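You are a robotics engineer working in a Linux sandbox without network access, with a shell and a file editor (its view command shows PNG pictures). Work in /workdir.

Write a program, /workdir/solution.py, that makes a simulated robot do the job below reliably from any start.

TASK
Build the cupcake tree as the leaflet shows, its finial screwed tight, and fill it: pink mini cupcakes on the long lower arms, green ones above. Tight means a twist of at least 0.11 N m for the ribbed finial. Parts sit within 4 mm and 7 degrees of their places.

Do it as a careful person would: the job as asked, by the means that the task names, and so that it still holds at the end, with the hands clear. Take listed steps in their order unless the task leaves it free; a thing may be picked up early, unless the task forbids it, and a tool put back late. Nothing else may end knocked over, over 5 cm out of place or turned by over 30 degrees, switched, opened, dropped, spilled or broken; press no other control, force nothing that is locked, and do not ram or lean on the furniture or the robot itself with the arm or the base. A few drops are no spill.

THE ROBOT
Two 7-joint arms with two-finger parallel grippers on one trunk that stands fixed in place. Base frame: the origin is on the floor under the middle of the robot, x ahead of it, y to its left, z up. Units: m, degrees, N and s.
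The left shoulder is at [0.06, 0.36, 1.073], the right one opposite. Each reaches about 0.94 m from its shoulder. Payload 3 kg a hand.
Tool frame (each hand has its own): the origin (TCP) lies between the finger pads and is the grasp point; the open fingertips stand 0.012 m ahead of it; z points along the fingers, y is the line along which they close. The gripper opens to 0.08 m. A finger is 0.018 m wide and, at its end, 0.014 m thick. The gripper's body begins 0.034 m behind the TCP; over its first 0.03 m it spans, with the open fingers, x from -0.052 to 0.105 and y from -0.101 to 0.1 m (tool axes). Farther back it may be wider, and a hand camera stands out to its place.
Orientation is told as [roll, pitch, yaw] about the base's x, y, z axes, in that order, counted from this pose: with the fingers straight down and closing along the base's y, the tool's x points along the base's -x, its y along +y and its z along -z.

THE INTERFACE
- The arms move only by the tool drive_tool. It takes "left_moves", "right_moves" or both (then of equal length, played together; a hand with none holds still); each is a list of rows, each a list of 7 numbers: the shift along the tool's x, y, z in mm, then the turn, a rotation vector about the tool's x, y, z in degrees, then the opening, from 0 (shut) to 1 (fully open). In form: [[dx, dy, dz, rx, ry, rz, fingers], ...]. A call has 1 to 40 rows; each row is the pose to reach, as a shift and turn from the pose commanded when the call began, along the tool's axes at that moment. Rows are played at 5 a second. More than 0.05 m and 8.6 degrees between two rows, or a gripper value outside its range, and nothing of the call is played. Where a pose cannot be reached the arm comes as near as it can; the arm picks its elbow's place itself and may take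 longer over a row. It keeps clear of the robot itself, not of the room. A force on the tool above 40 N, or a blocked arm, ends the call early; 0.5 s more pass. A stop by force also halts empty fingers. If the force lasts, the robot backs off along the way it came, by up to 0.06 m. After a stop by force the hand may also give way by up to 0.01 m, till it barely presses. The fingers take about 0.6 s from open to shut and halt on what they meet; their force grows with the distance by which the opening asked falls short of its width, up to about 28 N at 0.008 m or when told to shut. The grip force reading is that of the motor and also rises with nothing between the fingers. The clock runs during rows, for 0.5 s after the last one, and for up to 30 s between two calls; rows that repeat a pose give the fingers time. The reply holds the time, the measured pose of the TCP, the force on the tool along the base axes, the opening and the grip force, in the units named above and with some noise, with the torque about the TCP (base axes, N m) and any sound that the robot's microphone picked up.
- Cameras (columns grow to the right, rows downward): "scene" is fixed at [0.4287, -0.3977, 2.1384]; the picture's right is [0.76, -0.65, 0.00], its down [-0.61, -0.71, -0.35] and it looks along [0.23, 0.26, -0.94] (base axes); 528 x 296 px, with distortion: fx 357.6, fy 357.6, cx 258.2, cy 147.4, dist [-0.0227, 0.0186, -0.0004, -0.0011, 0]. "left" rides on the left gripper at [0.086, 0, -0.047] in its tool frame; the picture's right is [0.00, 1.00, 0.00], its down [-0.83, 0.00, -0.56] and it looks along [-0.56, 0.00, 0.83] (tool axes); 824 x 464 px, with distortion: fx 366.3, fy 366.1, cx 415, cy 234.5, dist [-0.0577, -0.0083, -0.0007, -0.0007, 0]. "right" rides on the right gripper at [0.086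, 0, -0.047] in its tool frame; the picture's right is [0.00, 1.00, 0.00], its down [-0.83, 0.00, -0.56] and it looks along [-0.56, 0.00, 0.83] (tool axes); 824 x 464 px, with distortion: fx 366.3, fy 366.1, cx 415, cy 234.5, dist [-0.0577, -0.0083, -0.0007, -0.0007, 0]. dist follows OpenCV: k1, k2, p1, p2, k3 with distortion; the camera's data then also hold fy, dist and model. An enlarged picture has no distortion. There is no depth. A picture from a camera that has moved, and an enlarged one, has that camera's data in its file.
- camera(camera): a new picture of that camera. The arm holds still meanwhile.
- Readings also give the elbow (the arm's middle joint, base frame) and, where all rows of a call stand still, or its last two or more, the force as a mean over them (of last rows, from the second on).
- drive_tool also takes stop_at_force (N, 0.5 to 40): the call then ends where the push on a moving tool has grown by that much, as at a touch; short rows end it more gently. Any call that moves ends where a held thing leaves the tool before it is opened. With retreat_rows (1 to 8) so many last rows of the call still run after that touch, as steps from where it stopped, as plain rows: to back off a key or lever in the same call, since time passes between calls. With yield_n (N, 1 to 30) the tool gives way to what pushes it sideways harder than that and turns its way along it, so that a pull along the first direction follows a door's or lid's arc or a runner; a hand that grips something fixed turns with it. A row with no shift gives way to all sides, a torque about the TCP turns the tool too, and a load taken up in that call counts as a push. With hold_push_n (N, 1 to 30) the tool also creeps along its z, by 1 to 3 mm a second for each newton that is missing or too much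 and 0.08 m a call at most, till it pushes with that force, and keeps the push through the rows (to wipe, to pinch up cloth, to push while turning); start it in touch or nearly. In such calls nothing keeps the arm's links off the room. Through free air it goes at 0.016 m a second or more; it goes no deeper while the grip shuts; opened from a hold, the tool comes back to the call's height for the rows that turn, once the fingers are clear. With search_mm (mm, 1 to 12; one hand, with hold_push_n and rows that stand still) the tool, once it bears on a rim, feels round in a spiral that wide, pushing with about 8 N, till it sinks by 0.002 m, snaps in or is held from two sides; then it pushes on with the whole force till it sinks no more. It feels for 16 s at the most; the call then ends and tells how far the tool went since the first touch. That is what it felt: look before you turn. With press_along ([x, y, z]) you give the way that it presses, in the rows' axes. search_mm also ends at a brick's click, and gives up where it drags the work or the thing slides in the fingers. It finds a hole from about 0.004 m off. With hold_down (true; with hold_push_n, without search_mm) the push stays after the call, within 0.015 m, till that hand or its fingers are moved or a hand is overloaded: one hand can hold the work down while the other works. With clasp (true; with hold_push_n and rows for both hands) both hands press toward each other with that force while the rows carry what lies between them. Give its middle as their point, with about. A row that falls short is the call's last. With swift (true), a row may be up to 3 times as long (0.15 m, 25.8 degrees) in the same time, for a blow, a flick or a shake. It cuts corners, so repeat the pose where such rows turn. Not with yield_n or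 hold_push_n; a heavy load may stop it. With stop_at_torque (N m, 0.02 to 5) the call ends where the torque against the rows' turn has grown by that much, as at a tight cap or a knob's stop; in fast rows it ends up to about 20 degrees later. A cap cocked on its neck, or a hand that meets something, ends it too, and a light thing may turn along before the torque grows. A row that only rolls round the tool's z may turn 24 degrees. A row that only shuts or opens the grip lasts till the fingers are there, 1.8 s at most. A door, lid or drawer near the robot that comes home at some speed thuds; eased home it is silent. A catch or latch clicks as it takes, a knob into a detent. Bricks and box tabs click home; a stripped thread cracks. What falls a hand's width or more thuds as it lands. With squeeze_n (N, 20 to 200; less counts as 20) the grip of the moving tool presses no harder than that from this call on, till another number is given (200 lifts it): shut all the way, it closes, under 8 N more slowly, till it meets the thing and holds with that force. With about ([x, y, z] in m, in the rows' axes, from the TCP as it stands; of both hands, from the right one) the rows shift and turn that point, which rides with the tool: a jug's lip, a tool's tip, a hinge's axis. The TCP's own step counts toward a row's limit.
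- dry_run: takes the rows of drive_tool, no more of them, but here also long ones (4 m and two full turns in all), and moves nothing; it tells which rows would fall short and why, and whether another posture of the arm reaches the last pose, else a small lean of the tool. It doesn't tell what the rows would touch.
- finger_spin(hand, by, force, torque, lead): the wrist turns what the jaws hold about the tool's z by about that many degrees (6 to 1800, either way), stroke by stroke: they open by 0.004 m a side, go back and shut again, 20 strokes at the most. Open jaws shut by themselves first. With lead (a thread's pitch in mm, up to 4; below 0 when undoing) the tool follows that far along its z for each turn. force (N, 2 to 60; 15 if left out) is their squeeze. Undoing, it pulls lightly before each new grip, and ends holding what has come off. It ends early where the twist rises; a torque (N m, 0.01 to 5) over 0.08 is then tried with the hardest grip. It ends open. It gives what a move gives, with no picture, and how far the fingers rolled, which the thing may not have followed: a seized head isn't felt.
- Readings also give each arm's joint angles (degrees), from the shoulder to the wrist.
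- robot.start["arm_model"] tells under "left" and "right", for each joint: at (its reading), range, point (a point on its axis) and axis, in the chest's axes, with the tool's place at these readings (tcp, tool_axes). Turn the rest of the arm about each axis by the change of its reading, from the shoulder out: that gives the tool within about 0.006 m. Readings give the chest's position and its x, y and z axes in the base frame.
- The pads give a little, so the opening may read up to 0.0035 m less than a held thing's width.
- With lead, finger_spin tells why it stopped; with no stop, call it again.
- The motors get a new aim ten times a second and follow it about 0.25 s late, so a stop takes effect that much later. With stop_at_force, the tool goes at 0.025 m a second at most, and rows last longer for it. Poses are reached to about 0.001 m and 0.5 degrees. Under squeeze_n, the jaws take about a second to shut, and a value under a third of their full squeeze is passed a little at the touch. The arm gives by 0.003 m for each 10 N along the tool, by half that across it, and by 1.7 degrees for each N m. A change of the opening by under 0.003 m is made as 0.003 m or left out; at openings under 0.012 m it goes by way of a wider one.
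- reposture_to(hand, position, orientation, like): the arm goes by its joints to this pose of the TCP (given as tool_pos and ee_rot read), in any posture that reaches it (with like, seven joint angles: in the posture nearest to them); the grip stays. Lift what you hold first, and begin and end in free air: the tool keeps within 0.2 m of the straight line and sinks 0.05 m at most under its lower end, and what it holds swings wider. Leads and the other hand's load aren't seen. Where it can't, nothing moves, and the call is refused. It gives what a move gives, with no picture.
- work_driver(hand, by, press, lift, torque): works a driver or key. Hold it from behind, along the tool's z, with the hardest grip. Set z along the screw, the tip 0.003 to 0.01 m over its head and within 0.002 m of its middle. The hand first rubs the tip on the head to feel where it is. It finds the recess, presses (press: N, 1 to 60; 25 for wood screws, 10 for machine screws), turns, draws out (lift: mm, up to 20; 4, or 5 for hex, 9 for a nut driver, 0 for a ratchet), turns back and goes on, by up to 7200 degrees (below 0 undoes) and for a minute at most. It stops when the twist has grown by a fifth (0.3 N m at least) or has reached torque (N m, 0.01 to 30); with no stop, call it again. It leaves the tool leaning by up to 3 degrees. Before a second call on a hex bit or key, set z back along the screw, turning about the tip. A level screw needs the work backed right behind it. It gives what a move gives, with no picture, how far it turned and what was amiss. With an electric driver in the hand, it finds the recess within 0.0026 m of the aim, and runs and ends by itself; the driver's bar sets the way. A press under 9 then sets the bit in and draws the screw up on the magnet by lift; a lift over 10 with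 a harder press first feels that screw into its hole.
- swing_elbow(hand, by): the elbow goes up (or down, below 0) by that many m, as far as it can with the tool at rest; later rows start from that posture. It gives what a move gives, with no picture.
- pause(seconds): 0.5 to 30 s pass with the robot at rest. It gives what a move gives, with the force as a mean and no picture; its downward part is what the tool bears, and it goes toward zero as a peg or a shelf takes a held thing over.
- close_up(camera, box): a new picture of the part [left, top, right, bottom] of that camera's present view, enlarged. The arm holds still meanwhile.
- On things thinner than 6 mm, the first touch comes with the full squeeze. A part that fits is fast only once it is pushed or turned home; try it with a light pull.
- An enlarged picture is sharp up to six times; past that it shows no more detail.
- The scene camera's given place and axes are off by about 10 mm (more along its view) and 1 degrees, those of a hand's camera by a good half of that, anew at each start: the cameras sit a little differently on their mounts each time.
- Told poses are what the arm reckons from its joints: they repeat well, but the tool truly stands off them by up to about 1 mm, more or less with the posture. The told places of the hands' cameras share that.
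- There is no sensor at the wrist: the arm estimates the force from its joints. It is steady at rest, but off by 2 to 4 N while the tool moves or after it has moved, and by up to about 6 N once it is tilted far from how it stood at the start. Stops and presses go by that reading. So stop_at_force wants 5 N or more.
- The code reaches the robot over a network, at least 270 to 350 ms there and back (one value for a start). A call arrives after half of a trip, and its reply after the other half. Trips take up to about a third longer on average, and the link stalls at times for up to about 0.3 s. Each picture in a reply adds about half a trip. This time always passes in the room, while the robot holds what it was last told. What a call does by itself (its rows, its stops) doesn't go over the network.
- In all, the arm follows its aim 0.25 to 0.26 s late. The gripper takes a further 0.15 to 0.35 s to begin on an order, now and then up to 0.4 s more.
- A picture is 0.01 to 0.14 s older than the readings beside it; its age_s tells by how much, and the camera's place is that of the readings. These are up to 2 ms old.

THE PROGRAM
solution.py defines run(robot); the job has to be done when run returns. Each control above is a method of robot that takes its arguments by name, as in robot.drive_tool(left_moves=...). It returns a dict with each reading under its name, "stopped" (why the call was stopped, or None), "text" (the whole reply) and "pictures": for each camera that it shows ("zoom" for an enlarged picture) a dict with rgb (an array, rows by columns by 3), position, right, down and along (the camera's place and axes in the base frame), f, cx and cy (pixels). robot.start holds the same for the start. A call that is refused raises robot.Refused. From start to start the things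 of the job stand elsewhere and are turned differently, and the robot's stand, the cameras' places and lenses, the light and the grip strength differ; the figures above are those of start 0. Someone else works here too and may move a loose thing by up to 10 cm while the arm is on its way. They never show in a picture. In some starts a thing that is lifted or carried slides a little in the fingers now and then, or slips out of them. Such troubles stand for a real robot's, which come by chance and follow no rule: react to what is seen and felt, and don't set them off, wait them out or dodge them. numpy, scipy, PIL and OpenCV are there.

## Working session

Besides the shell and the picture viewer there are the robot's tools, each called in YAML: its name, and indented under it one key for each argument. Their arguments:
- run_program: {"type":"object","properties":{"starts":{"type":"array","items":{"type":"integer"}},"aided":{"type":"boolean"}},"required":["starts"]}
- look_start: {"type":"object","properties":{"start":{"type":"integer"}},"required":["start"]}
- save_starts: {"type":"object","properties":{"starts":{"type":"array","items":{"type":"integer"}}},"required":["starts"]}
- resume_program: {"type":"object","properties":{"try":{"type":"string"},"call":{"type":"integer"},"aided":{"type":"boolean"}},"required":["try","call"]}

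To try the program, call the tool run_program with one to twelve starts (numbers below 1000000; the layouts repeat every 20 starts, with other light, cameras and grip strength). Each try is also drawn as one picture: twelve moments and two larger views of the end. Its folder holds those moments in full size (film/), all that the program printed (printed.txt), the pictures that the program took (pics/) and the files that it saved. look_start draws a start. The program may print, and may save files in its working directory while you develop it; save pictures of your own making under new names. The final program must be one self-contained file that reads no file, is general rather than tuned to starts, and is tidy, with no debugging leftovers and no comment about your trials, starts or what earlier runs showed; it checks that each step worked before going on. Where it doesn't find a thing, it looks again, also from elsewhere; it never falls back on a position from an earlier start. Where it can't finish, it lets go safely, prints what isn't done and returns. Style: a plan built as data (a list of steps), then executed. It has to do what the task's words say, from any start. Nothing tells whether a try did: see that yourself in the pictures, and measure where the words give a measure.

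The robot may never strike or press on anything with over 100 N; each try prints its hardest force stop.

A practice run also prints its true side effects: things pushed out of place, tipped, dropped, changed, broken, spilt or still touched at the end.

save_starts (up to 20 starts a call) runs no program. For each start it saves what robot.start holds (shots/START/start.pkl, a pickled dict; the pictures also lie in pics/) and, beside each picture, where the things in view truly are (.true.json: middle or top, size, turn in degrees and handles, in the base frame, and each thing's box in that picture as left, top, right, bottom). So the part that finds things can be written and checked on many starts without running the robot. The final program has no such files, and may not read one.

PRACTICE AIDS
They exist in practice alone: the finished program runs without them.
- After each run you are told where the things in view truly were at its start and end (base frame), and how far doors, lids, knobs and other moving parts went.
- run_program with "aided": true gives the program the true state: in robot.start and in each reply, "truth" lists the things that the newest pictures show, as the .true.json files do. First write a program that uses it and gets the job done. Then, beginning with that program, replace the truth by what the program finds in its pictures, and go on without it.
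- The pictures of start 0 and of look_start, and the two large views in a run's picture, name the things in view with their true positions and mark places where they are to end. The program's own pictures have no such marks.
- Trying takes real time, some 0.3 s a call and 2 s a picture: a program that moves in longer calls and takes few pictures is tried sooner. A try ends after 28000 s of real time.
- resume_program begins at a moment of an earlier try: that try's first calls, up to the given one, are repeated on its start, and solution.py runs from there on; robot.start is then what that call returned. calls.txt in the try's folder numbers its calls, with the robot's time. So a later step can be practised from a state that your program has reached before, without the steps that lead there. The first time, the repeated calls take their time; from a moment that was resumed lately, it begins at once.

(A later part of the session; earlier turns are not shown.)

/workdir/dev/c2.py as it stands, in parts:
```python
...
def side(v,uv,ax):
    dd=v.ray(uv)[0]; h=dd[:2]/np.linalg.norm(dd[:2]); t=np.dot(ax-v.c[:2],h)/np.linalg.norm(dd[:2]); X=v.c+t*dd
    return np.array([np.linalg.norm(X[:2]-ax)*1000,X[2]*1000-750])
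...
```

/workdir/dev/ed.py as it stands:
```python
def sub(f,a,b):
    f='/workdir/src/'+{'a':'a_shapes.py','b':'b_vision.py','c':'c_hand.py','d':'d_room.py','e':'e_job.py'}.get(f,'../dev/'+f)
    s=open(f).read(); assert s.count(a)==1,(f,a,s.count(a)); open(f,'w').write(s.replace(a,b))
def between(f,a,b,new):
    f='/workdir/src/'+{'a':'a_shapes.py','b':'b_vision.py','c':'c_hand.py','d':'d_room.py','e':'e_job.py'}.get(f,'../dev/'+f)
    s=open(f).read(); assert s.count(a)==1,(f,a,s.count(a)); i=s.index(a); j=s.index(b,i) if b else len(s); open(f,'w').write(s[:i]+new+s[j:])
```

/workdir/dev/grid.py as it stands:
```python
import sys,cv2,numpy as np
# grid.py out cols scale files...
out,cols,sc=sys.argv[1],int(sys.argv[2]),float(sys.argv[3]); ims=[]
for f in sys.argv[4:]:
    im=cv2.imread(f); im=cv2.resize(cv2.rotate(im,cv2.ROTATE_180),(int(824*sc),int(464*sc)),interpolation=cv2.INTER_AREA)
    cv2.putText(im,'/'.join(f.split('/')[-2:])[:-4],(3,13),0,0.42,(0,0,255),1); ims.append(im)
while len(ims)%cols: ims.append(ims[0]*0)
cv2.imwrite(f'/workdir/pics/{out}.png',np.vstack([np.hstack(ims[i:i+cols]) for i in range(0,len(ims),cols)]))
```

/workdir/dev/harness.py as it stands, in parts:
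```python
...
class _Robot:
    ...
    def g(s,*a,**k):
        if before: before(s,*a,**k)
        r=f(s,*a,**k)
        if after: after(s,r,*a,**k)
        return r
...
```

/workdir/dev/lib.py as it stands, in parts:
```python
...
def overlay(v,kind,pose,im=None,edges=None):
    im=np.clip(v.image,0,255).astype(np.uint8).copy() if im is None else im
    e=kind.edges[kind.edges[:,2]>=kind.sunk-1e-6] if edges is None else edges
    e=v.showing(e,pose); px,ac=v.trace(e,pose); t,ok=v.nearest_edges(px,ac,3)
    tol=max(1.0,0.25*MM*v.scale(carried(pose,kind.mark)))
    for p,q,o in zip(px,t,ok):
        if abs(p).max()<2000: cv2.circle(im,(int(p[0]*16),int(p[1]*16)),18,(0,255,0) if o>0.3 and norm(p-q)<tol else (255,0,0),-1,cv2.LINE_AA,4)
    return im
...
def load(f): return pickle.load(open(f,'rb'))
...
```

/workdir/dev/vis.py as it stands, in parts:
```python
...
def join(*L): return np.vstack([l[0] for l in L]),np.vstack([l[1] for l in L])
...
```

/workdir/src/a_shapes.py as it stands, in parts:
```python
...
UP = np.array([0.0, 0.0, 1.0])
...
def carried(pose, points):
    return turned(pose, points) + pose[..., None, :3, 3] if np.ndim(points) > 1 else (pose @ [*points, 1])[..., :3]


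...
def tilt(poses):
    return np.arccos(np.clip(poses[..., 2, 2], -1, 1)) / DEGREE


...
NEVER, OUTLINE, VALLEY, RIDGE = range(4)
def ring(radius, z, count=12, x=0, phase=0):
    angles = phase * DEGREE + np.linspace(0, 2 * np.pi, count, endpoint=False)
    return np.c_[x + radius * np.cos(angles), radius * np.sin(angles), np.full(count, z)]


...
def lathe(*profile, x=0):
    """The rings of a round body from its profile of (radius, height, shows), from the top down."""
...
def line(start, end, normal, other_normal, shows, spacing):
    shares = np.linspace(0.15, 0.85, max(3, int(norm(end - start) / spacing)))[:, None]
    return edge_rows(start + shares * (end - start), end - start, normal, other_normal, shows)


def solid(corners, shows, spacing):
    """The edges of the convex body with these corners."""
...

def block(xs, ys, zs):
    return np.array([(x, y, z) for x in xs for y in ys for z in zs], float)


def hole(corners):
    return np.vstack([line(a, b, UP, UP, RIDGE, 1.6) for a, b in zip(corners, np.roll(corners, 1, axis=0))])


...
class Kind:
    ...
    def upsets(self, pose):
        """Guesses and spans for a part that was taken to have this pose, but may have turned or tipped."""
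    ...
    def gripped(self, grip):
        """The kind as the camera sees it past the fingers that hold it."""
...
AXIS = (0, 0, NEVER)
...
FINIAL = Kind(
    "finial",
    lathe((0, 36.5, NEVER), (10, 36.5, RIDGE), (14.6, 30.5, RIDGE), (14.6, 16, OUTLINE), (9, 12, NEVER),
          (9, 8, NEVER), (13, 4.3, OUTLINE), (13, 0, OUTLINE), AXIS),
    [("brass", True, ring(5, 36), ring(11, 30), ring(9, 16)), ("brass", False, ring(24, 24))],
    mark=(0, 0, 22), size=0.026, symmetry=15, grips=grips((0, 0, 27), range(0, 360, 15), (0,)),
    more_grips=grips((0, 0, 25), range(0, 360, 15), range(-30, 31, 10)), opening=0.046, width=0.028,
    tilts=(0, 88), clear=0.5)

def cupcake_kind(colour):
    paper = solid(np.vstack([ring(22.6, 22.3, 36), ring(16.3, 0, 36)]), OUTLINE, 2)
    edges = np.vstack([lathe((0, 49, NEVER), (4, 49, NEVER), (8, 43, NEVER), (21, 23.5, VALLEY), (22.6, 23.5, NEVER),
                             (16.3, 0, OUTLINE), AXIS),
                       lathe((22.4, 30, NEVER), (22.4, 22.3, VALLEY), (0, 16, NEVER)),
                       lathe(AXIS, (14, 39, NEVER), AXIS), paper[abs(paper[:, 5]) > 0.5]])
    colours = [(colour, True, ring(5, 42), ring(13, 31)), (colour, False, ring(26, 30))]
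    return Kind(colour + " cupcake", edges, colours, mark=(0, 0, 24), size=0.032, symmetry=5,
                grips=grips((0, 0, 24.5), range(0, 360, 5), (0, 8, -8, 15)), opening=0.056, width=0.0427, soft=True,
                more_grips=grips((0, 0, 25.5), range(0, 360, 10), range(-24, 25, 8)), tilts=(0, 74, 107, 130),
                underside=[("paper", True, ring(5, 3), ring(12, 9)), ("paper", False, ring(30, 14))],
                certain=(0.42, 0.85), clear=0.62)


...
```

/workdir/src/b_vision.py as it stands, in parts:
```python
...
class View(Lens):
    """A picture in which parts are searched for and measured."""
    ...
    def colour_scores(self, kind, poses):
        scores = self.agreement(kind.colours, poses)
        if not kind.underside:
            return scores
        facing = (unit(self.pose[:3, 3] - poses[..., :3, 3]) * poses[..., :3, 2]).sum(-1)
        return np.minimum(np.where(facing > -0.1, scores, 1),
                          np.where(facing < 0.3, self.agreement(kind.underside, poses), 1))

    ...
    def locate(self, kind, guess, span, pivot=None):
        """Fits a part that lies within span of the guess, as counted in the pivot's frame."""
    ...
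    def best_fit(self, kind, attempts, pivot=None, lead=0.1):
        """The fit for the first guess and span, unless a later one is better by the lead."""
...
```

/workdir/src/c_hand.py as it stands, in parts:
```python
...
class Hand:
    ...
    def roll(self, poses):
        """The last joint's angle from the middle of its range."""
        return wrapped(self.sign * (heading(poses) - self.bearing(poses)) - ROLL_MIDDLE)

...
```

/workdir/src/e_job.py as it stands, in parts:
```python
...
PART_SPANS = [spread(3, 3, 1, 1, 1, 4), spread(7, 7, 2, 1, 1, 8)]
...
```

resume_program:
  try: "038_start17"
  call: 306
  aided: true

```text
start 17: the program ran to its end; ended at 650 s after 16 calls; force stops 0; side effects: none; picture: runs/039_start17/film.png
truly, at the start (base frame, m): cupcake tree foot middle [0.795, -0.05, 0.77], turned -60.0 degrees; six-sided post middle [0.855, -0.21, 0.858], turned -90.0 degrees; arm hub middle [0.655, -0.19, 0.79], turned -90.0 degrees; long cup arm middle [0.71, 0.322, 0.778], turned 0.0 degrees; pink mini cupcake middle [0.655, -0.272, 0.774], turned -90.0 degrees; long cup arm middle [0.71, 0.214, 0.778], turned 0.0 degrees; pink mini cupcake middle [0.655, -0.347, 0.774], turned -90.0 degrees; long cup arm middle [0.71, 0.106, 0.778], turned 0.0 degrees; pink mini cupcake middle [0.655, -0.422, 0.774], turned -90.0 degrees; arm hub middle [0.743, -0.19, 0.79], turned -90.0 degrees; short cup arm middle [0.69, 0.268, 0.778], turned 0.0 degrees; green mini cupcake middle [0.73, -0.272, 0.774], turned -90.0 degrees; short cup arm middle [0.69, 0.16, 0.778], turned 0.0 degrees; green mini cupcake middle [0.73, -0.347, 0.774], turned -90.0 degrees; short cup arm middle [0.69, 0.052, 0.778], turned 0.0 degrees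; green mini cupcake middle [0.73, -0.422, 0.774], turned -90.0 degrees
truly, at the end (base frame, m): cupcake tree foot middle [0.751, -0.05, 0.77], turned -45.0 degrees; six-sided post middle [0.751, -0.05, 0.866], turned -105.0 degrees; arm hub middle [0.751, -0.05, 0.836], turned -45.0 degrees; long cup arm middle [0.678, -0.07, 0.873], turned -165.0 degrees; pink mini cupcake middle [0.655, -0.272, 0.774], turned -90.0 degrees; long cup arm middle [0.77, 0.023, 0.873], turned 75.0 degrees; pink mini cupcake middle [0.655, -0.347, 0.774], turned -90.0 degrees; long cup arm middle [0.805, -0.104, 0.873], turned -45.0 degrees; pink mini cupcake middle [0.655, -0.422, 0.774], turned -90.0 degrees; arm hub middle [0.751, -0.05, 0.916], turned -105.0 degrees; short cup arm middle [0.712, -0.011, 0.954], turned 135.0 degrees; green mini cupcake middle [0.73, -0.272, 0.774], turned -90.0 degrees; short cup arm middle [0.737, -0.104, 0.954], turned -105.0 degrees; green mini cupcake middle [0.73, -0.347, 0.774], turned -90.0 degrees; short cup arm middle [0.805, -0.035, 0.954], turned 15.0 degrees; green mini cupcake middle [0.73, -0.422, 0.774], turned -90.0 degrees
Note stand_up #306 finial [ 837. -371.  762.] tilt 86 heading 107
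Note stood #310 [ 839. -380.  755.] tilt 61
Note stand_up #310 finial [ 839. -380.  755.] tilt 61 heading 125
Note stood #314 [ 826. -382.  759.] tilt 81
Note stand_up #314 finial [ 826. -382.  759.] tilt 81 heading 24
Note stood #321 [ 843. -365.  754.] tilt 23
Setback: no hand has room to move the finial
Not done: finial, pink cupcakes, green cupcakes
calls 322 time 650.2 cpu 20 wall 134
```

```bash
cd /workdir; cat runs/039_start17/log.txt | cut -c1-220; cd dev; python3 grid.py g 3 0.6 ../runs/039_start17/*finial*.jpg
```

```text
== finial call 306 t 0
Note stand_up #306 finial [ 837. -371.  762.] tilt 86 heading 107
  pick right finial [ 843.24 -391.97  760.38] yaw -73 lean 76
  #308 truth new: [('cupcake tree foot', [0.751, -0.05, 0.77], -45.0, 0), ('pink mini cupcake', [0.655, -0.272, 0.774], -90.0, 0), ('pink mini cupcake', [0.655, -0.347, 0.774], -90.0, 0), ('pink mini cupcake', [0.655, -0
  #308 finial e0.52 c1.00 moved [  6.    0.3  -9.4 -17.5 -23.9   6.8]  
  #309 finial e0.47 c1.00 moved [ 0.   0.1  0.1 -0.  -0.3 -0. ]  
  holds w 0.0460 f 0.1 J [ 14.  61. -21.  65.  10.  54.  71.]
Note stood #310 [ 839. -380.  755.] tilt 61
== finial call 307 t 617
Note stand_up #310 finial [ 839. -380.  755.] tilt 61 heading 125
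  pick right finial [ 849.87 -395.54  744.64] yaw -56 lean 64
  #312 finial e0.56 c0.68 moved [ -0.1  12.1   5.8  95.6  11.7 -34.2]  
  #313 finial e0.55 c0.68 moved [-0.2  0.  -0.  -0.1  0.1 -0. ]  
  holds w 0.0460 f 0.0 J [  4.  65. -11.  54.  14.  64.  49.]
Note stood #314 [ 826. -382.  759.] tilt 81
== finial call 311 t 625
Note stand_up #314 finial [ 826. -382.  759.] tilt 81 heading 24
  pick right finial [ 806.5  -391.26  755.49] yaw 24 lean -78
  #316 finial e0.36 c0.84 moved [ -9.1   5.3   7.1 -86.8   4.9   9.3]  
  #317 finial e0.45 c0.87 moved [  4.8  -5.9   4.4 -26.4 -82.9 -24.7]  
  #319 finial e0.42 c0.92 moved [ -0.2  -2.9 -14.6  10.9   4.1   1.4]  
  #320 finial e0.38 c0.92 moved [ 0.  -0.1 -0.1 -0.1  0.1 -0. ]  
  holds w 0.0460 f 0.1 J [ -2.  59.   0.  65.  -0.  57. -26.]
Note stood #321 [ 843. -365.  754.] tilt 23
== finial call 318 t 641
Setback: no hand has room to move the finial
Not done: finial, pink cupcakes, green cupcakes
```

View /workdir/pics/g.png

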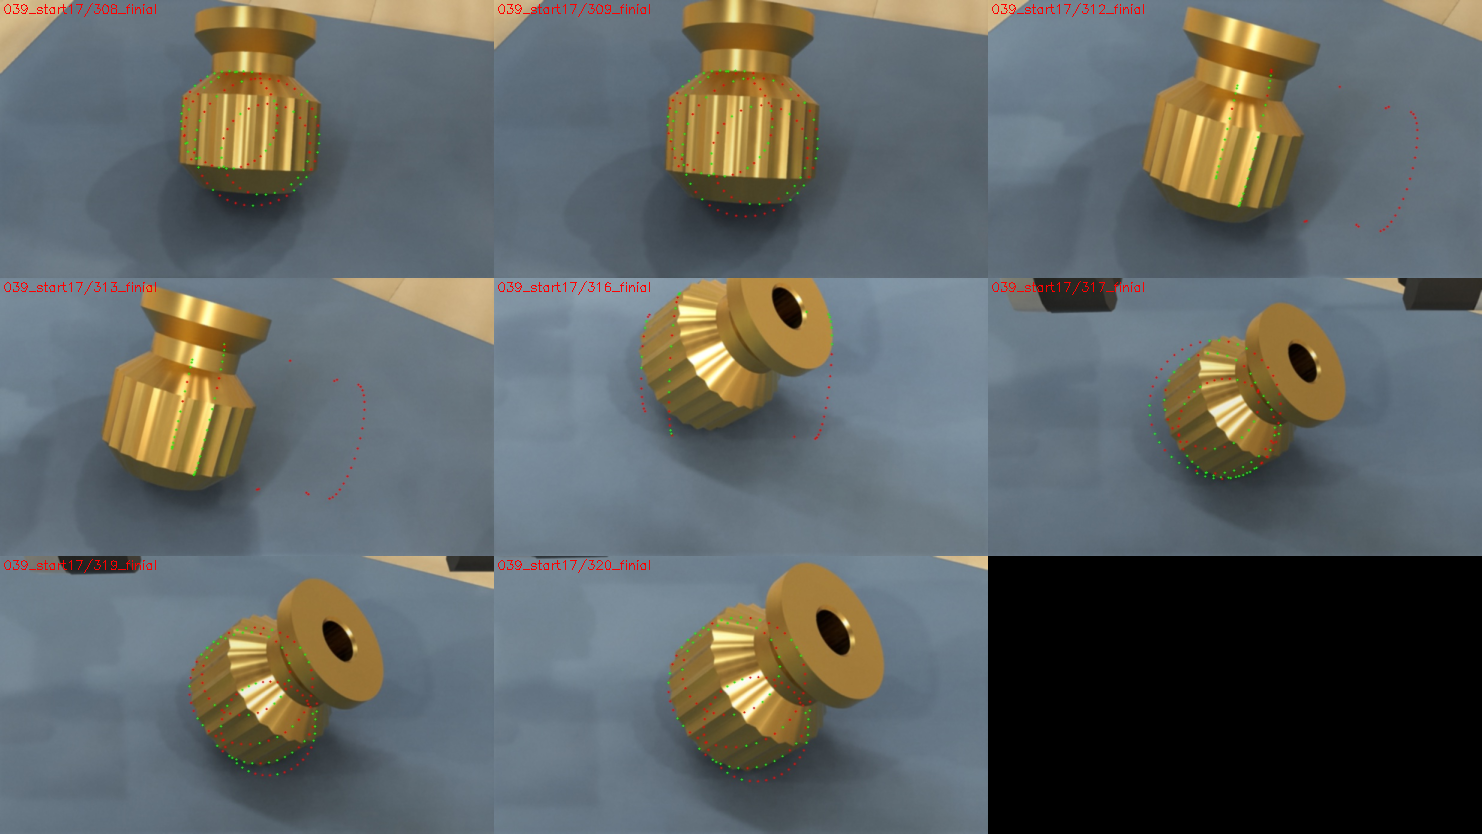

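```bash
cd /workdir/dev; cat lib.py; cat t27.py | head -40; ls ../runs/*/ -d | wc -l; ls ../runs/0[23]*/*finial*.pkl | wc -l
```

```text
import sys,glob,pickle,time
def source(parts='abcdef'):
    return ''.join(open(f).read() for f in sorted(glob.glob('/workdir/src/?_*.py')) if f.split('/')[-1][0] in parts)
exec(compile(source('abcdef'),'solution','exec'))
np.set_printoptions(precision=2,suppress=True,linewidth=170)
def overlay(v,kind,pose,im=None,edges=None):
    im=np.clip(v.image,0,255).astype(np.uint8).copy() if im is None else im
    e=kind.edges[kind.edges[:,2]>=kind.sunk-1e-6] if edges is None else edges
    e=v.showing(e,pose); px,ac=v.trace(e,pose); t,ok=v.nearest_edges(px,ac,3)
    tol=max(1.0,0.25*MM*v.scale(carried(pose,kind.mark)))
    for p,q,o in zip(px,t,ok):
        if abs(p).max()<2000: cv2.circle(im,(int(p[0]*16),int(p[1]*16)),18,(0,255,0) if o>0.3 and norm(p-q)<tol else (255,0,0),-1,cv2.LINE_AA,4)
    return im
def kit():
    P=[Part(FOOT,frame(.795,-.05,.75,0)),Part(POST,frame(.855,-.21,.754,30)),Part(HUB,frame(.655,-.19,.75,30)),Part(HUB,frame(.743,-.19,.75,30)),Part(FINIAL,frame(.8,-.31,.75))]
    for y in(-.272,-.347,-.422): P+=[Part(PINK,frame(.655,y,.75)),Part(GREEN,frame(.73,y,.75))]
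    for y in(.052,.16,.268): P+=[Part(SHORT_ARM,frame(.655,y,.78)),Part(LONG_ARM,frame(.655,y+.054,.78))]
    return P
def load(f): return pickle.load(open(f,'rb'))
def classes(v):
    C=dict(mat=(60,80,140),pale=(255,255,255),pink=(255,0,255),green=(0,255,0),wood=(120,70,30),paper=(255,0,0),brass=(255,220,0))
    im=np.zeros(v.image.shape,np.uint8)
    for k,m in v.masks.items(): im[m]=C[k]
    return im
def picture(f):
    import json
    p=json.load(open(f[:-4]+'.json')); p['rgb']=cv2.imread(f)[...,::-1].copy(); return p
from t8 import *
job=state('036_start17',342); L,R=job.hands
def views(run,nums):
    out=[]
    for f in sorted(glob.glob('../runs/%s/pics/*.png'%run)):
        n,side=f.split('/')[-1][:-4].split('_')
        if nums[0]<=int(n)<=nums[1] and side in('left','right'): h=L if side=='left' else R; out.append(View(picture(f),h.fix,h.white))
    return out
if __name__=='__main__':
  for run,nums,kind,others in(('035_start17',(697,712),GREEN,[(.731,-.274),(.734,-.345)]),):
    V=views(run,nums); known=[p for p in job.room.parts if p.seat]+[Part(GREEN,frame(*o,.75)) for o in others]+[Part(PINK,s) for _,s in job.room.seats(PLAN[7])]
    t=time.time(); print(len(V),[(p.mark*1000,tilt(p.pose),heading(p.pose)) for p in find_fallen(V,kind,.75,known)],time.time()-t)
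75
167
```

```bash
cd /workdir/dev; cat > t28.py <<'E'
from lib import *
import sys
FINIAL.tilts=eval(sys.argv[1]); 
ims=[]
for f in sorted(glob.glob('../runs/039_start17/*finial*.pkl')+glob.glob('../runs/038_start17/3[0-5]*finial*.pkl')):
    d=load(f)
    if d['pivot'] is not None: continue
    v=View(d['pic'],d['fix'],d['white']); t=time.time()
    att=[(d['guess'],s) for s in PART_SPANS]+FINIAL.upsets(d['guess'])
    fits=[v.locate(FINIAL,*a) for a in att]
    top=sorted(fits,key=lambda f:-f.edges*f.good)[:4]
    b=v.best_fit(FINIAL,att)
    print(f[-26:-4],'best e%.2f tilt %.0f |'%(b.edges,tilt(b.pose)),' '.join('e%.2f c%.2f/%.2f t%.0f z%.0f;'%(x.edges,x.colours,v.colour_scores(FINIAL,x.pose).prod(),tilt(x.pose),1000*(carried(x.pose,FINIAL.hull)[:,2].min()-.75)) for x in top),flush=True)
    ims.append(cv2.resize(overlay(v,FINIAL,b.pose),None,fx=.45,fy=.45,interpolation=cv2.INTER_AREA))
while len(ims)%4: ims.append(ims[0]*0)
cv2.imwrite('../pics/g.png',np.vstack([np.hstack(ims[i:i+4]) for i in range(0,len(ims),4)])[...,::-1])
E
time python3 t28.py "(0,88,135)"
```

```text
038_start17/307_finial best e0.72 tilt 136 | e0.73 c0.97/0.82 t136 z-1; e0.67 c1.00/0.76 t133 z-3; e0.65 c0.92/0.70 t133 z-3; e0.57 c0.97/0.74 t133 z-3;
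038_start17/308_finial best e0.68 tilt 133 | e0.74 c0.89/0.68 t136 z-1; e0.68 c0.95/0.72 t133 z-3; e0.67 c0.87/0.73 t133 z-3; e0.66 c0.97/0.74 t132 z-3;
038_start17/311_finial best e0.70 tilt 136 | e0.70 c0.89/0.53 t136 z-1; e0.58 c1.00/0.60 t141 z-1; e0.46 c1.00/0.84 t133 z-8; e0.44 c1.00/0.84 t134 z-15;
038_start17/312_finial best e0.82 tilt 138 | e0.82 c1.00/0.52 t138 z-12; e0.60 c1.00/0.60 t143 z-1; e0.52 c1.00/0.84 t132 z-16; e0.47 c0.92/0.25 t91 z-3;
038_start17/333_finial best e0.59 tilt 96 | e0.74 c1.00/0.60 t90 z1; e0.64 c0.68/0.51 t131 z10; e0.64 c1.00/0.60 t90 z-1; e0.50 c0.57/0.57 t139 z14;
038_start17/334_finial best e0.71 tilt 90 | e0.70 c1.00/0.60 t90 z1; e0.70 c1.00/0.60 t90 z1; e0.65 c1.00/0.60 t90 z-1; e0.53 c0.97/0.74 t85 z-3;
038_start17/337_finial best e0.61 tilt 90 | e0.60 c1.00/1.00 t90 z-0; e0.59 c1.00/1.00 t90 z-0; e0.58 c1.00/1.00 t90 z-0; e0.58 c1.00/1.00 t89 z-0;
038_start17/356_finial best e0.54 tilt 0 | e0.64 c1.00/0.43 t93 z10; e0.58 c1.00/0.84 t0 z-1; e0.57 c1.00/0.84 t0 z-1; e0.56 c1.00/0.84 t0 z-1;
039_start17/308_finial best e0.69 tilt 136 | e0.69 c0.87/0.45 t136 z-1; e0.59 c1.00/0.60 t140 z-1; e0.52 c1.00/0.84 t61 z-17; e0.45 c1.00/0.84 t138 z-8;
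039_start17/309_finial best e0.81 tilt 139 | e0.81 c1.00/0.52 t139 z-12; e0.81 c1.00/0.60 t139 z-12; e0.49 c1.00/0.76 t137 z-18; e0.47 c1.00/0.84 t61 z-17;
039_start17/312_finial best e0.69 tilt 136 | e0.66 c1.00/0.52 t136 z-15; e0.66 c1.00/0.52 t137 z-15; e0.60 c1.00/0.84 t142 z-21; e0.56 c0.68/0.40 t81 z-8;
039_start17/313_finial best e0.58 tilt 81 | e0.62 c1.00/0.52 t136 z-15; e0.60 c1.00/0.60 t139 z-2; e0.59 c0.68/0.40 t81 z-7; e0.55 c0.68/0.40 t81 z-7;
039_start17/316_finial best e0.69 tilt 136 | e0.68 c0.92/0.68 t136 z-1; e0.64 c0.95/0.70 t136 z-0; e0.57 c0.95/0.73 t136 z-1; e0.48 c0.97/0.75 t136 z-17;
039_start17/317_finial best e0.75 tilt 136 | e0.78 c0.92/0.77 t136 z0; e0.72 c0.89/0.75 t136 z-0; e0.72 c0.92/0.77 t136 z-0; e0.46 c0.87/0.66 t33 z-11;
039_start17/319_finial best e0.72 tilt 136 | e0.73 c0.97/0.82 t136 z-0; e0.71 c0.95/0.79 t136 z0; e0.69 c0.97/0.82 t136 z-0; e0.42 c0.92/0.70 t135 z-10;
039_start17/320_finial best e0.66 tilt 136 | e0.67 c0.97/0.82 t136 z-0; e0.67 c1.00/0.84 t136 z-1; e0.65 c0.97/0.82 t136 z-1; e0.47 c0.92/0.70 t130 z-17;
real	1m21.863s
user	1m20.779s
sys	0m0.729s
```

View /workdir/pics/g.png

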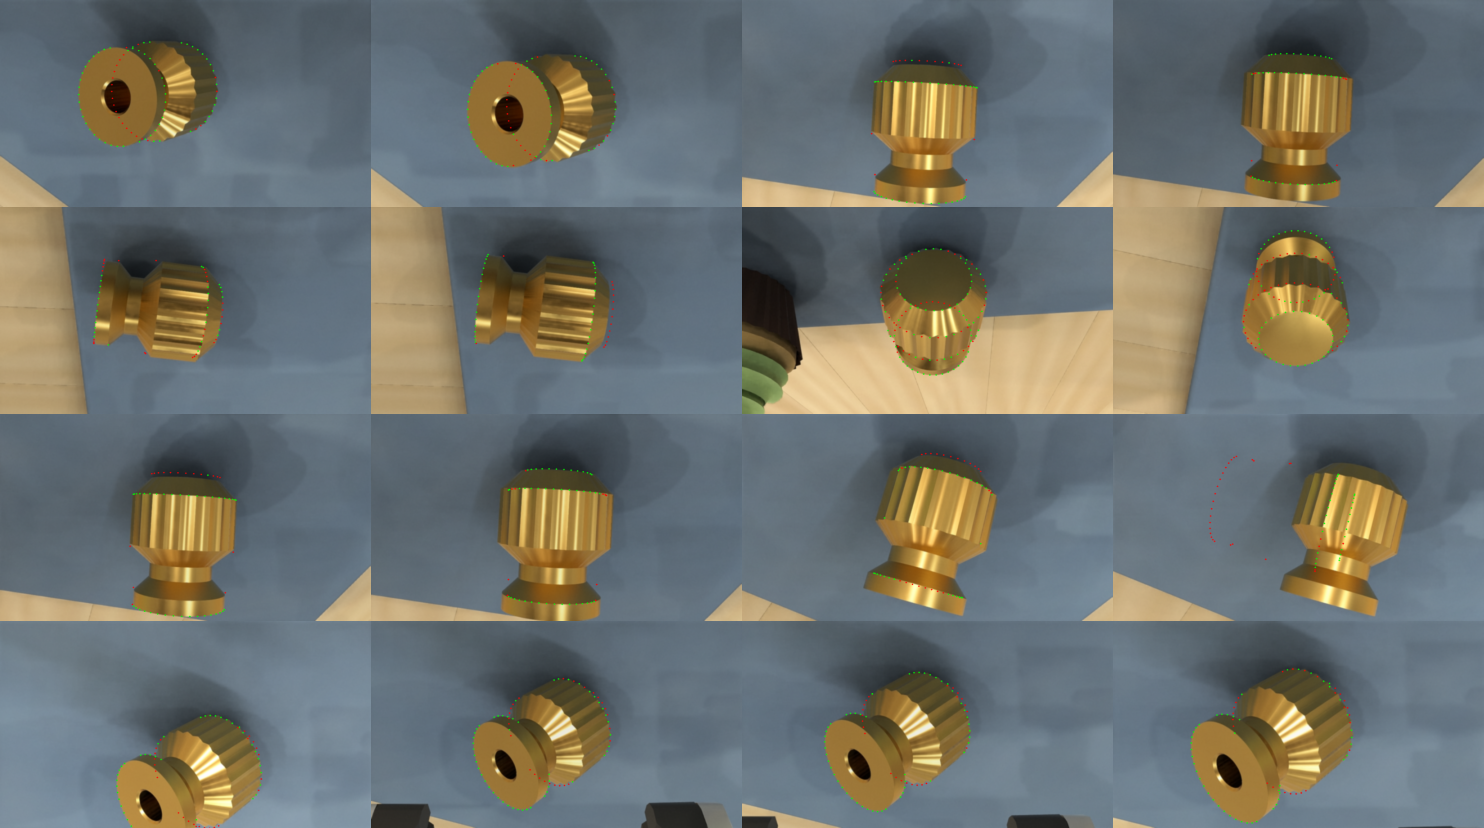

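```bash
cd /workdir/dev; python3 - <<'E'
from ed import *
sub('a','''def block(xs, ys, zs):''','''def flanks(radius, z, other_radius, other_z, spacing):
    """The outlines of a cone's side."""
    edges = solid(np.vstack([ring(radius, z, 36), ring(other_radius, other_z, 36)]), OUTLINE, spacing)
    return edges[abs(edges[:, 5]) > 0.5]


def block(xs, ys, zs):''')
sub('a','''    paper = solid(np.vstack([ring(22.6, 22.3, 36), ring(16.3, 0, 36)]), OUTLINE, 2)
''','')
sub('a','paper[abs(paper[:, 5]) > 0.5]])','flanks(22.6, 22.3, 16.3, 0, 2)])')
sub('a','''    lathe((0, 36.5, NEVER), (10, 36.5, RIDGE), (14.6, 30.5, RIDGE), (14.6, 16, OUTLINE), (9, 12, NEVER),
          (9, 8, NEVER), (13, 4.3, OUTLINE), (13, 0, OUTLINE), AXIS),''','''    np.vstack([lathe((0, 36.5, NEVER), (10, 36.5, RIDGE), (14.6, 30.5, RIDGE), (14.6, 16, OUTLINE), (9, 12, NEVER),
                     (9, 8, NEVER), (13, 4.3, OUTLINE), (13, 0, OUTLINE), AXIS),
               flanks(14.6, 30.5, 14.6, 16, 1.2), flanks(13, 4.3, 13, 0, 0.8)]),''')
sub('a','tilts=(0, 88), clear=0.5','tilts=(0, 90, 136), clear=0.5')
E
python3 t28.py "(0,90,136)" > /tmp/o1 &
cat > t29.py <<'E'
from lib import *
import collections
S=collections.defaultdict(list)
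for f in sorted(glob.glob('../runs/02[0-6]*/*finial*.pkl')):
    d=load(f); v=View(d['pic'],d['fix'],d['white'])
    if d['pivot'] is None: k=FINIAL
    else: k=FINIAL.gripped(inv(d['guess'])@d['pivot'])
    x=v.locate(k,d['guess'],d['span'],d['pivot'])
    S[d['pivot'] is None].append([x.edges,x.colours,*(carried(x.pose-d['fit'],FINIAL.mark)*1000),tilt(x.pose)])
for k,a in S.items():
    a=np.array(a); print('loose' if k else 'held',len(a),'\n',np.quantile(a,[0,.1,.5,.9,1],axis=0))
E
python3 t29.py; wait; cat /tmp/o1
```

```text
loose 93 
 [[ 0.    0.03 -4.15 -3.21 -1.19  0.01]
 [ 0.02  0.03 -0.5  -0.36 -0.11  0.04]
 [ 0.53  1.   -0.04 -0.03  0.12  0.3 ]
 [ 0.63  1.    0.25  1.57  0.67  0.61]
 [ 0.79  1.   11.31  5.35  1.66  0.7 ]]
held 46 
 [[  0.29   0.76 -11.82  -4.53  -1.11   0.19]
 [  0.38   0.84  -0.71  -0.35  -0.05   0.31]
 [  0.69   0.94  -0.01  -0.02   0.02   1.55]
 [  0.8    1.     0.15   0.22   1.15  35.51]
 [  0.88   1.     5.35   9.83  14.73  37.97]]
038_start17/307_finial best e0.65 tilt 136 | e0.66 c0.92/0.70 t136 z-1; e0.62 c0.97/0.82 t136 z-1; e0.52 c0.95/0.72 t133 z-3; e0.48 c1.00/0.76 t141 z-7;
038_start17/308_finial best e0.74 tilt 136 | e0.73 c0.92/0.70 t136 z-1; e0.72 c0.97/0.74 t136 z-1; e0.67 c0.92/0.70 t136 z-1; e0.45 c0.92/0.77 t134 z-4;
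038_start17/311_finial best e0.75 tilt 136 | e0.76 c0.87/0.52 t136 z-1; e0.75 c0.89/0.53 t136 z-0; e0.62 c1.00/0.60 t141 z-2; e0.58 c0.97/0.66 t161 z-0;
038_start17/312_finial best e0.55 tilt 96 | e0.76 c1.00/0.60 t137 z-2; e0.75 c1.00/0.60 t137 z-2; e0.74 c0.87/0.45 t136 z-1; e0.55 c0.97/0.34 t96 z-12;
038_start17/333_finial best e0.58 tilt 89 | e0.58 c0.95/0.64 t89 z1; e0.54 c0.87/0.59 t99 z3; e0.53 c0.78/0.47 t81 z1; e0.51 c1.00/0.84 t133 z-11;
038_start17/334_finial best e0.62 tilt 89 | e0.62 c0.95/0.56 t89 z1; e0.61 c0.95/0.64 t89 z1; e0.59 c0.95/0.56 t89 z2; e0.45 c1.00/0.43 t138 z0;
038_start17/337_finial best e0.55 tilt 89 | e0.63 c1.00/1.00 t89 z1; e0.57 c1.00/1.00 t89 z0; e0.54 c1.00/1.00 t130 z0; e0.53 c1.00/1.00 t89 z0;
038_start17/356_finial best e0.49 tilt 0 | e0.55 c1.00/0.84 t0 z-1; e0.53 c1.00/0.84 t0 z-2; e0.50 c1.00/0.84 t0 z0; e0.49 c1.00/0.84 t0 z-1;
039_start17/308_finial best e0.55 tilt 94 | e0.74 c0.87/0.52 t136 z-1; e0.73 c0.87/0.52 t136 z-0; e0.63 c1.00/0.60 t142 z-1; e0.54 c1.00/0.35 t97 z-11;
039_start17/309_finial best e0.74 tilt 139 | e0.74 c1.00/0.52 t139 z-12; e0.70 c1.00/0.52 t138 z-12; e0.69 c1.00/0.60 t139 z-12; e0.51 c1.00/0.35 t81 z-13;
039_start17/312_finial best e0.58 tilt 138 | e0.66 c1.00/0.52 t137 z-15; e0.65 c1.00/0.60 t137 z-16; e0.52 c1.00/0.52 t142 z-13; e0.51 c1.00/0.84 t142 z-22;
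039_start17/313_finial best e0.63 tilt 142 | e0.79 c1.00/0.60 t136 z-0; e0.68 c1.00/0.52 t142 z-5; e0.66 c1.00/0.52 t143 z-6; e0.49 c1.00/0.84 t139 z-17;
039_start17/316_finial best e0.54 tilt 79 | e0.63 c0.92/0.68 t136 z-0; e0.62 c0.95/0.66 t136 z-0; e0.55 c0.97/0.75 t129 z-8; e0.54 c0.97/0.56 t79 z2;
039_start17/317_finial best e0.71 tilt 136 | e0.72 c0.92/0.77 t136 z-0; e0.71 c0.97/0.74 t135 z-1; e0.71 c0.87/0.73 t136 z-0; e0.49 c0.89/0.60 t88 z4;
039_start17/319_finial best e0.76 tilt 136 | e0.69 c0.95/0.79 t136 z0; e0.68 c1.00/0.84 t135 z-0; e0.68 c0.95/0.79 t135 z-0; e0.44 c0.97/0.66 t81 z3;
039_start17/320_finial best e0.68 tilt 136 | e0.79 c0.97/0.82 t136 z-0; e0.65 c0.95/0.79 t135 z-0; e0.64 c1.00/0.84 t136 z-1; e0.55 c0.89/0.68 t131 z-16;
```

```bash
cd /workdir/dev; python3 - <<'E'
from ed import *
sub('a','tilts=(0, 90, 136), clear=0.5','tilts=(0, 90, 136), clear=0.62')
E
cat > t30.py <<'E'
from lib import *
import sys
for f in sorted(glob.glob('../runs/0[12]*/*finial*.pkl'))[int(sys.argv[1])::2]:
    d=load(f)
    if d['pivot'] is not None or tilt(d['fit'])>3 or d['fit'][2,3]>0.8 or tilt(d['guess'])>3: continue
    v=View(d['pic'],d['fix'],d['white'])
    a=v.locate(FINIAL,d['fit'],PART_SPANS[0])
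    if not a.good: continue
    fits=[v.locate(FINIAL,*x) for x in FINIAL.upsets(d['fit'])]
    w=max([x.edges for x in fits if x.good and tilt(x.pose)>20]+[0])
    print('%.2f/%.2f%s'%(a.edges,w,'!!'+f if w>a.edges+.05 else ''),end=' ',flush=True)
E
python3 t30.py 0 > /tmp/o1 & python3 t30.py 1; wait; cat /tmp/o1
```

```text
0.55/0.55 0.56/0.46 0.54/0.50 0.59/0.48 0.54/0.54 0.51/0.50 0.50/0.48 0.50/0.44 0.78/0.80 0.80/0.71 0.45/0.72!!../runs/022_start18/148_finial.pkl 0.70/0.69 0.67/0.67 0.71/0.66 0.56/0.52 0.58/0.49 0.59/0.53 0.59/0.55 0.66/0.49 0.62/0.49 0.46/0.48 0.54/0.52 0.57/0.48 0.50/0.48 0.54/0.45 0.52/0.51 0.59/0.58 0.54/0.56 0.54/0.49 0.59/0.50 0.54/0.47 0.51/0.55 0.51/0.52 0.49/0.72!!../runs/022_start17/200_finial.pkl 0.84/0.70 0.69/0.72 0.46/0.75!!../runs/022_start18/223_finial.pkl 0.39/0.68!!../runs/022_start18/290_finial.pkl 0.70/0.73 0.56/0.48 0.58/0.51 0.66/0.49 0.53/0.50 0.45/0.47 0.53/0.51 0.50/0.50 0.57/0.48 0.54/0.50 0.52/0.51 0.51/0.51 0.53/0.44 0.54/0.49 0.52/0.53 0.53/0.54 
```

```bash
cd /workdir/dev; cat > t31.py <<'E'
from lib import *
ims=[]
for f in ['022_start18/148','022_start17/200','022_start18/223']+[x[8:-11] for x in sorted(glob.glob('../runs/024*/*finial.pkl'))][:12:4]:
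    d=load('../runs/'+f+'_finial.pkl'); v=View(d['pic'],d['fix'],d['white'])
    a=v.locate(FINIAL,d['fit'],PART_SPANS[0])
    fits=[v.locate(FINIAL,*x) for x in FINIAL.upsets(d['fit'])]
    w=max([x for x in fits if x.good and tilt(x.pose)>20],key=lambda x:x.edges)
    print(f,a.edges,w.edges,tilt(w.pose),carried(w.pose,FINIAL.hull)[:,2].min())
    ims+=[cv2.resize(overlay(v,FINIAL,b.pose),None,fx=.45,fy=.45,interpolation=cv2.INTER_AREA) for b in (a,w)]
while len(ims)%4: ims.append(ims[0]*0)
cv2.imwrite('../pics/g.png',np.vstack([np.hstack(ims[i:i+4]) for i in range(0,len(ims),4)])[...,::-1])
E
python3 t31.py
```

```text
022_start18/148 0.4463567159262048 0.7195121951219512 141.95685019674227 0.7588224751062248
022_start17/200 0.49161598068511414 0.7155172413793104 141.3411052882023 0.7677294598232283
022_start18/223 0.4609480708478445 0.75 143.67039490015765 0.7583114444386703
024_start17/286 0.5330781624987234 0.5139229984606727 168.34540570530382 0.7430723843600128
024_start18/260 0.5719981474034926 0.47908792263124045 137.83728566556837 0.7596492397796074
024_start3/247 0.5163894752403358 0.5112943881895484 139.7926420506614 0.7603702951727256Traceback (most recent call last):
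  File "/workdir/dev/t31.py", line 11, in <module>
    cv2.imwrite('../pics/g.png',np.vstack([np.hstack(ims[i:i+4]) for i in range(0,len(ims),4)])[...,::-1])
                                           ~~~~~~~~~^^^^^^^^^^^^
    return _nx.concatenate(arrs, 1, dtype=dtype, casting=casting)
           ~~~~~~~~~~~~~~~^^^^^^^^^^^^^^^^^^^^^^^^^^^^^^^^^^^^^^^
ValueError: all the input array dimensions except for the concatenation axis must match exactly, but along dimension 0, the array at index 0 has size 209 and the array at index 2 has size 207
```

View /workdir/pics/g.png

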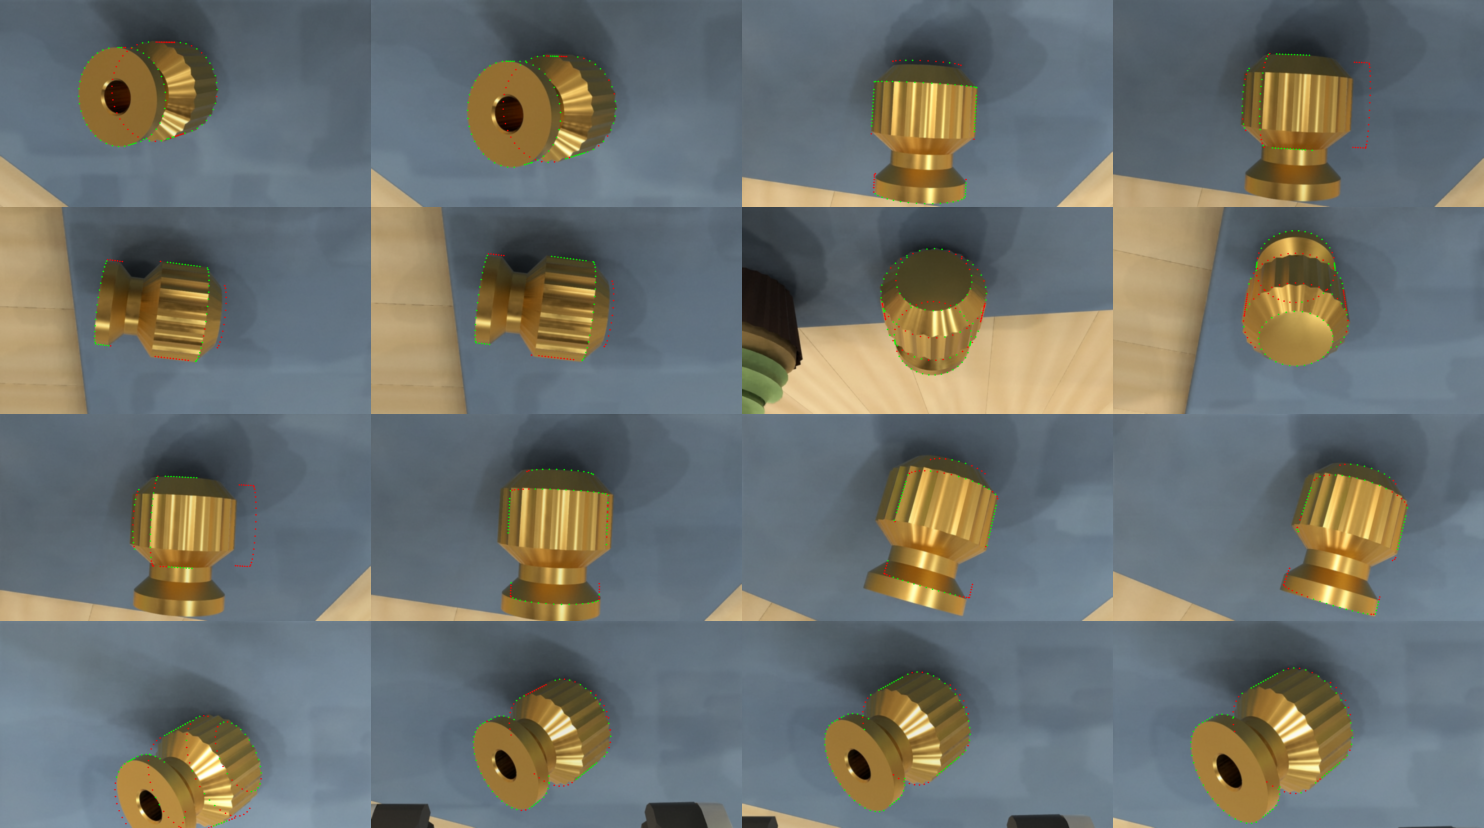

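```bash
cd /workdir/dev; python3 - <<'E'
from ed import *
sub('a','''    np.vstack([lathe((0, 36.5, NEVER), (10, 36.5, RIDGE), (14.6, 30.5, RIDGE), (14.6, 16, OUTLINE), (9, 12, NEVER),
                     (9, 8, NEVER), (13, 4.3, OUTLINE), (13, 0, OUTLINE), AXIS),
               flanks(14.6, 30.5, 14.6, 16, 1.2), flanks(13, 4.3, 13, 0, 0.8)]),''','''    np.vstack([lathe((0, 36.5, NEVER), (10, 36.5, RIDGE), (14.6, 30.5, RIDGE), (14.6, 16, OUTLINE), (9, 12, NEVER),
                     (9, 8, NEVER), (13, 4.3, OUTLINE), (13, 0, OUTLINE), AXIS),
               hole(ring(4.1, 0, 16), facing=-UP)]),''')
sub('a','''def hole(corners):
    return np.vstack([line(a, b, UP, UP, RIDGE, 1.6) for a, b in zip(corners, np.roll(corners, 1, axis=0))])''','''def hole(corners, facing=UP):
    return np.vstack([line(a, b, facing, facing, RIDGE, 1.6) for a, b in zip(corners, np.roll(corners, 1, axis=0))])''')
sub('t31.py','None,fx=.45,fy=.45','(370,208)')
E
python3 t30.py 0 > /tmp/o1 & python3 t30.py 1; wait; cat /tmp/o1; echo; python3 t31.py; cp ../pics/g.png ../pics/g2.png;  python3 t28.py "(0,90,136)"
```

```text
0.61/0.55 0.53/0.53 0.58/0.57 0.59/0.52 0.54/0.60!!../runs/020_start21/224_finial.pkl 0.58/0.54 0.56/0.57 0.54/0.60!!../runs/021_start4/193_finial.pkl 0.73/0.71 0.74/0.69 0.74/0.66 0.64/0.61 0.72/0.68 0.63/0.47 0.66/0.44 0.58/0.48 0.59/0.48 0.65/0.55 0.65/0.49 0.54/0.45 0.61/0.56 0.58/0.49 0.60/0.57 0.56/0.55 0.55/0.58 0.59/0.56 0.53/0.62!!../runs/015_start12/221_finial.pkl 0.59/0.63 0.62/0.53 0.51/0.60!!../runs/020_start20/234_finial.pkl 0.58/0.46 0.57/0.55 0.77/0.68 0.80/0.69 0.65/0.69 0.71/0.67 0.63/0.46 0.58/0.49 0.65/0.53 0.49/0.47 0.48/0.50 0.61/0.51 0.58/0.55 0.58/0.55 0.60/0.51 0.59/0.58 0.60/0.58 0.48/0.57!!../runs/024_start7/233_finial.pkl 0.53/0.44 0.54/0.57 0.55/0.58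 
022_start18/148 0.2861059651230321 0.7091111491497298 96.47643918135819 0.7610541418688763
022_start17/200 0.7661372019832295 0.6842105263157895 96.02526721016413 0.7603503713570459
022_start18/223 0.27257348541030313 0.6925360887570489 95.84536804332554 0.7599703051523007
024_start17/286 0.6065134641503086 0.5138913835797991 129.92515590644487 0.7443388169836831
024_start18/260 0.5848556005654215 0.5455425702608548 131.5392899776726 0.7458837288766116
024_start3/247 0.5881175994873047 0.5807154728816106 132.01548789667308 0.7465671213046453
038_start17/307_finial best e0.50 tilt 87 | e0.56 c0.97/0.74 t137 z-0; e0.54 c0.97/0.74 t136 z-0; e0.54 c0.97/0.82 t136 z-0; e0.46 c1.00/0.84 t132 z-1;
038_start17/308_finial best e0.55 tilt 137 | e0.55 c0.97/0.74 t137 z-1; e0.53 c0.62/0.22 t130 z-17; e0.50 c0.54/0.28 t128 z-6; e0.50 c0.95/0.72 t137 z-0;
038_start17/311_finial best e0.72 tilt 136 | e0.70 c0.89/0.46 t136 z-1; e0.68 c0.89/0.53 t136 z-0; e0.58 c0.54/0.28 t128 z-15; e0.48 c1.00/0.92 t133 z-13;
038_start17/312_finial best e0.68 tilt 136 | e0.80 c1.00/0.60 t139 z-12; e0.66 c0.89/0.53 t136 z-0; e0.60 c1.00/0.52 t142 z-1; e0.60 c0.57/0.34 t132 z-19;
038_start17/333_finial best e0.71 tilt 90 | e0.71 c1.00/0.60 t90 z1; e0.70 c0.89/0.53 t106 z14; e0.64 c1.00/0.60 t90 z-1; e0.61 c0.68/0.51 t132 z11;
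038_start17/334_finial best e0.70 tilt 90 | e0.70 c1.00/0.60 t90 z1; e0.65 c1.00/0.60 t90 z-1; e0.64 c1.00/0.60 t90 z-1; e0.63 c0.68/0.51 t134 z8;
038_start17/337_finial best e0.75 tilt 132 | e0.71 c0.70/0.48 t132 z4; e0.67 c0.73/0.38 t132 z4; e0.60 c1.00/1.00 t90 z-0; e0.59 c1.00/1.00 t89 z-0;
038_start17/356_finial best e0.78 tilt 93 | e0.82 c1.00/0.43 t93 z10; e0.77 c1.00/0.43 t93 z11; e0.59 c0.92/0.55 t131 z-5; e0.58 c1.00/0.84 t0 z-1;
039_start17/308_finial best e0.69 tilt 136 | e0.69 c0.87/0.52 t136 z-1; e0.68 c0.89/0.53 t136 z-0; e0.67 c0.87/0.52 t136 z-1; e0.58 c1.00/0.60 t146 z-0;
039_start17/309_finial best e0.71 tilt 97 | e0.83 c1.00/0.52 t139 z-12; e0.81 c1.00/0.60 t139 z-12; e0.58 c0.68/0.35 t132 z-21; e0.48 c1.00/0.76 t137 z-17;
039_start17/312_finial best e0.86 tilt 135 | e0.86 c1.00/0.52 t135 z-13; e0.65 c0.84/0.23 t105 z-24; e0.60 c1.00/0.52 t137 z-10; e0.55 c0.54/0.37 t131 z-18;
039_start17/313_finial best e0.72 tilt 136 | e0.83 c1.00/0.60 t135 z-14; e0.63 c1.00/0.60 t136 z-2; e0.60 c1.00/0.43 t76 z-17; e0.59 c0.68/0.40 t81 z-7;
039_start17/316_finial best e0.70 tilt 137 | e0.70 c0.92/0.68 t137 z-1; e0.67 c0.92/0.68 t137 z-1; e0.62 c0.81/0.35 t62 z-13; e0.48 c0.89/0.75 t141 z-2;
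039_start17/317_finial best e0.69 tilt 137 | e0.69 c0.92/0.77 t137 z-1; e0.68 c0.92/0.77 t137 z-1; e0.55 c1.00/0.68 t123 z7; e0.54 c0.92/0.59 t81 z9;
039_start17/319_finial best e0.67 tilt 137 | e0.68 c0.95/0.79 t137 z-0; e0.67 c0.97/0.74 t137 z-1; e0.53 c0.95/0.61 t80 z9; e0.47 c0.92/0.62 t131 z6;
039_start17/320_finial best e0.66 tilt 137 | e0.66 c0.97/0.74 t137 z-1; e0.60 c0.97/0.82 t137 z-1; e0.56 c0.97/0.66 t128 z-4; e0.43 c0.97/0.50 t63 z-22;
```

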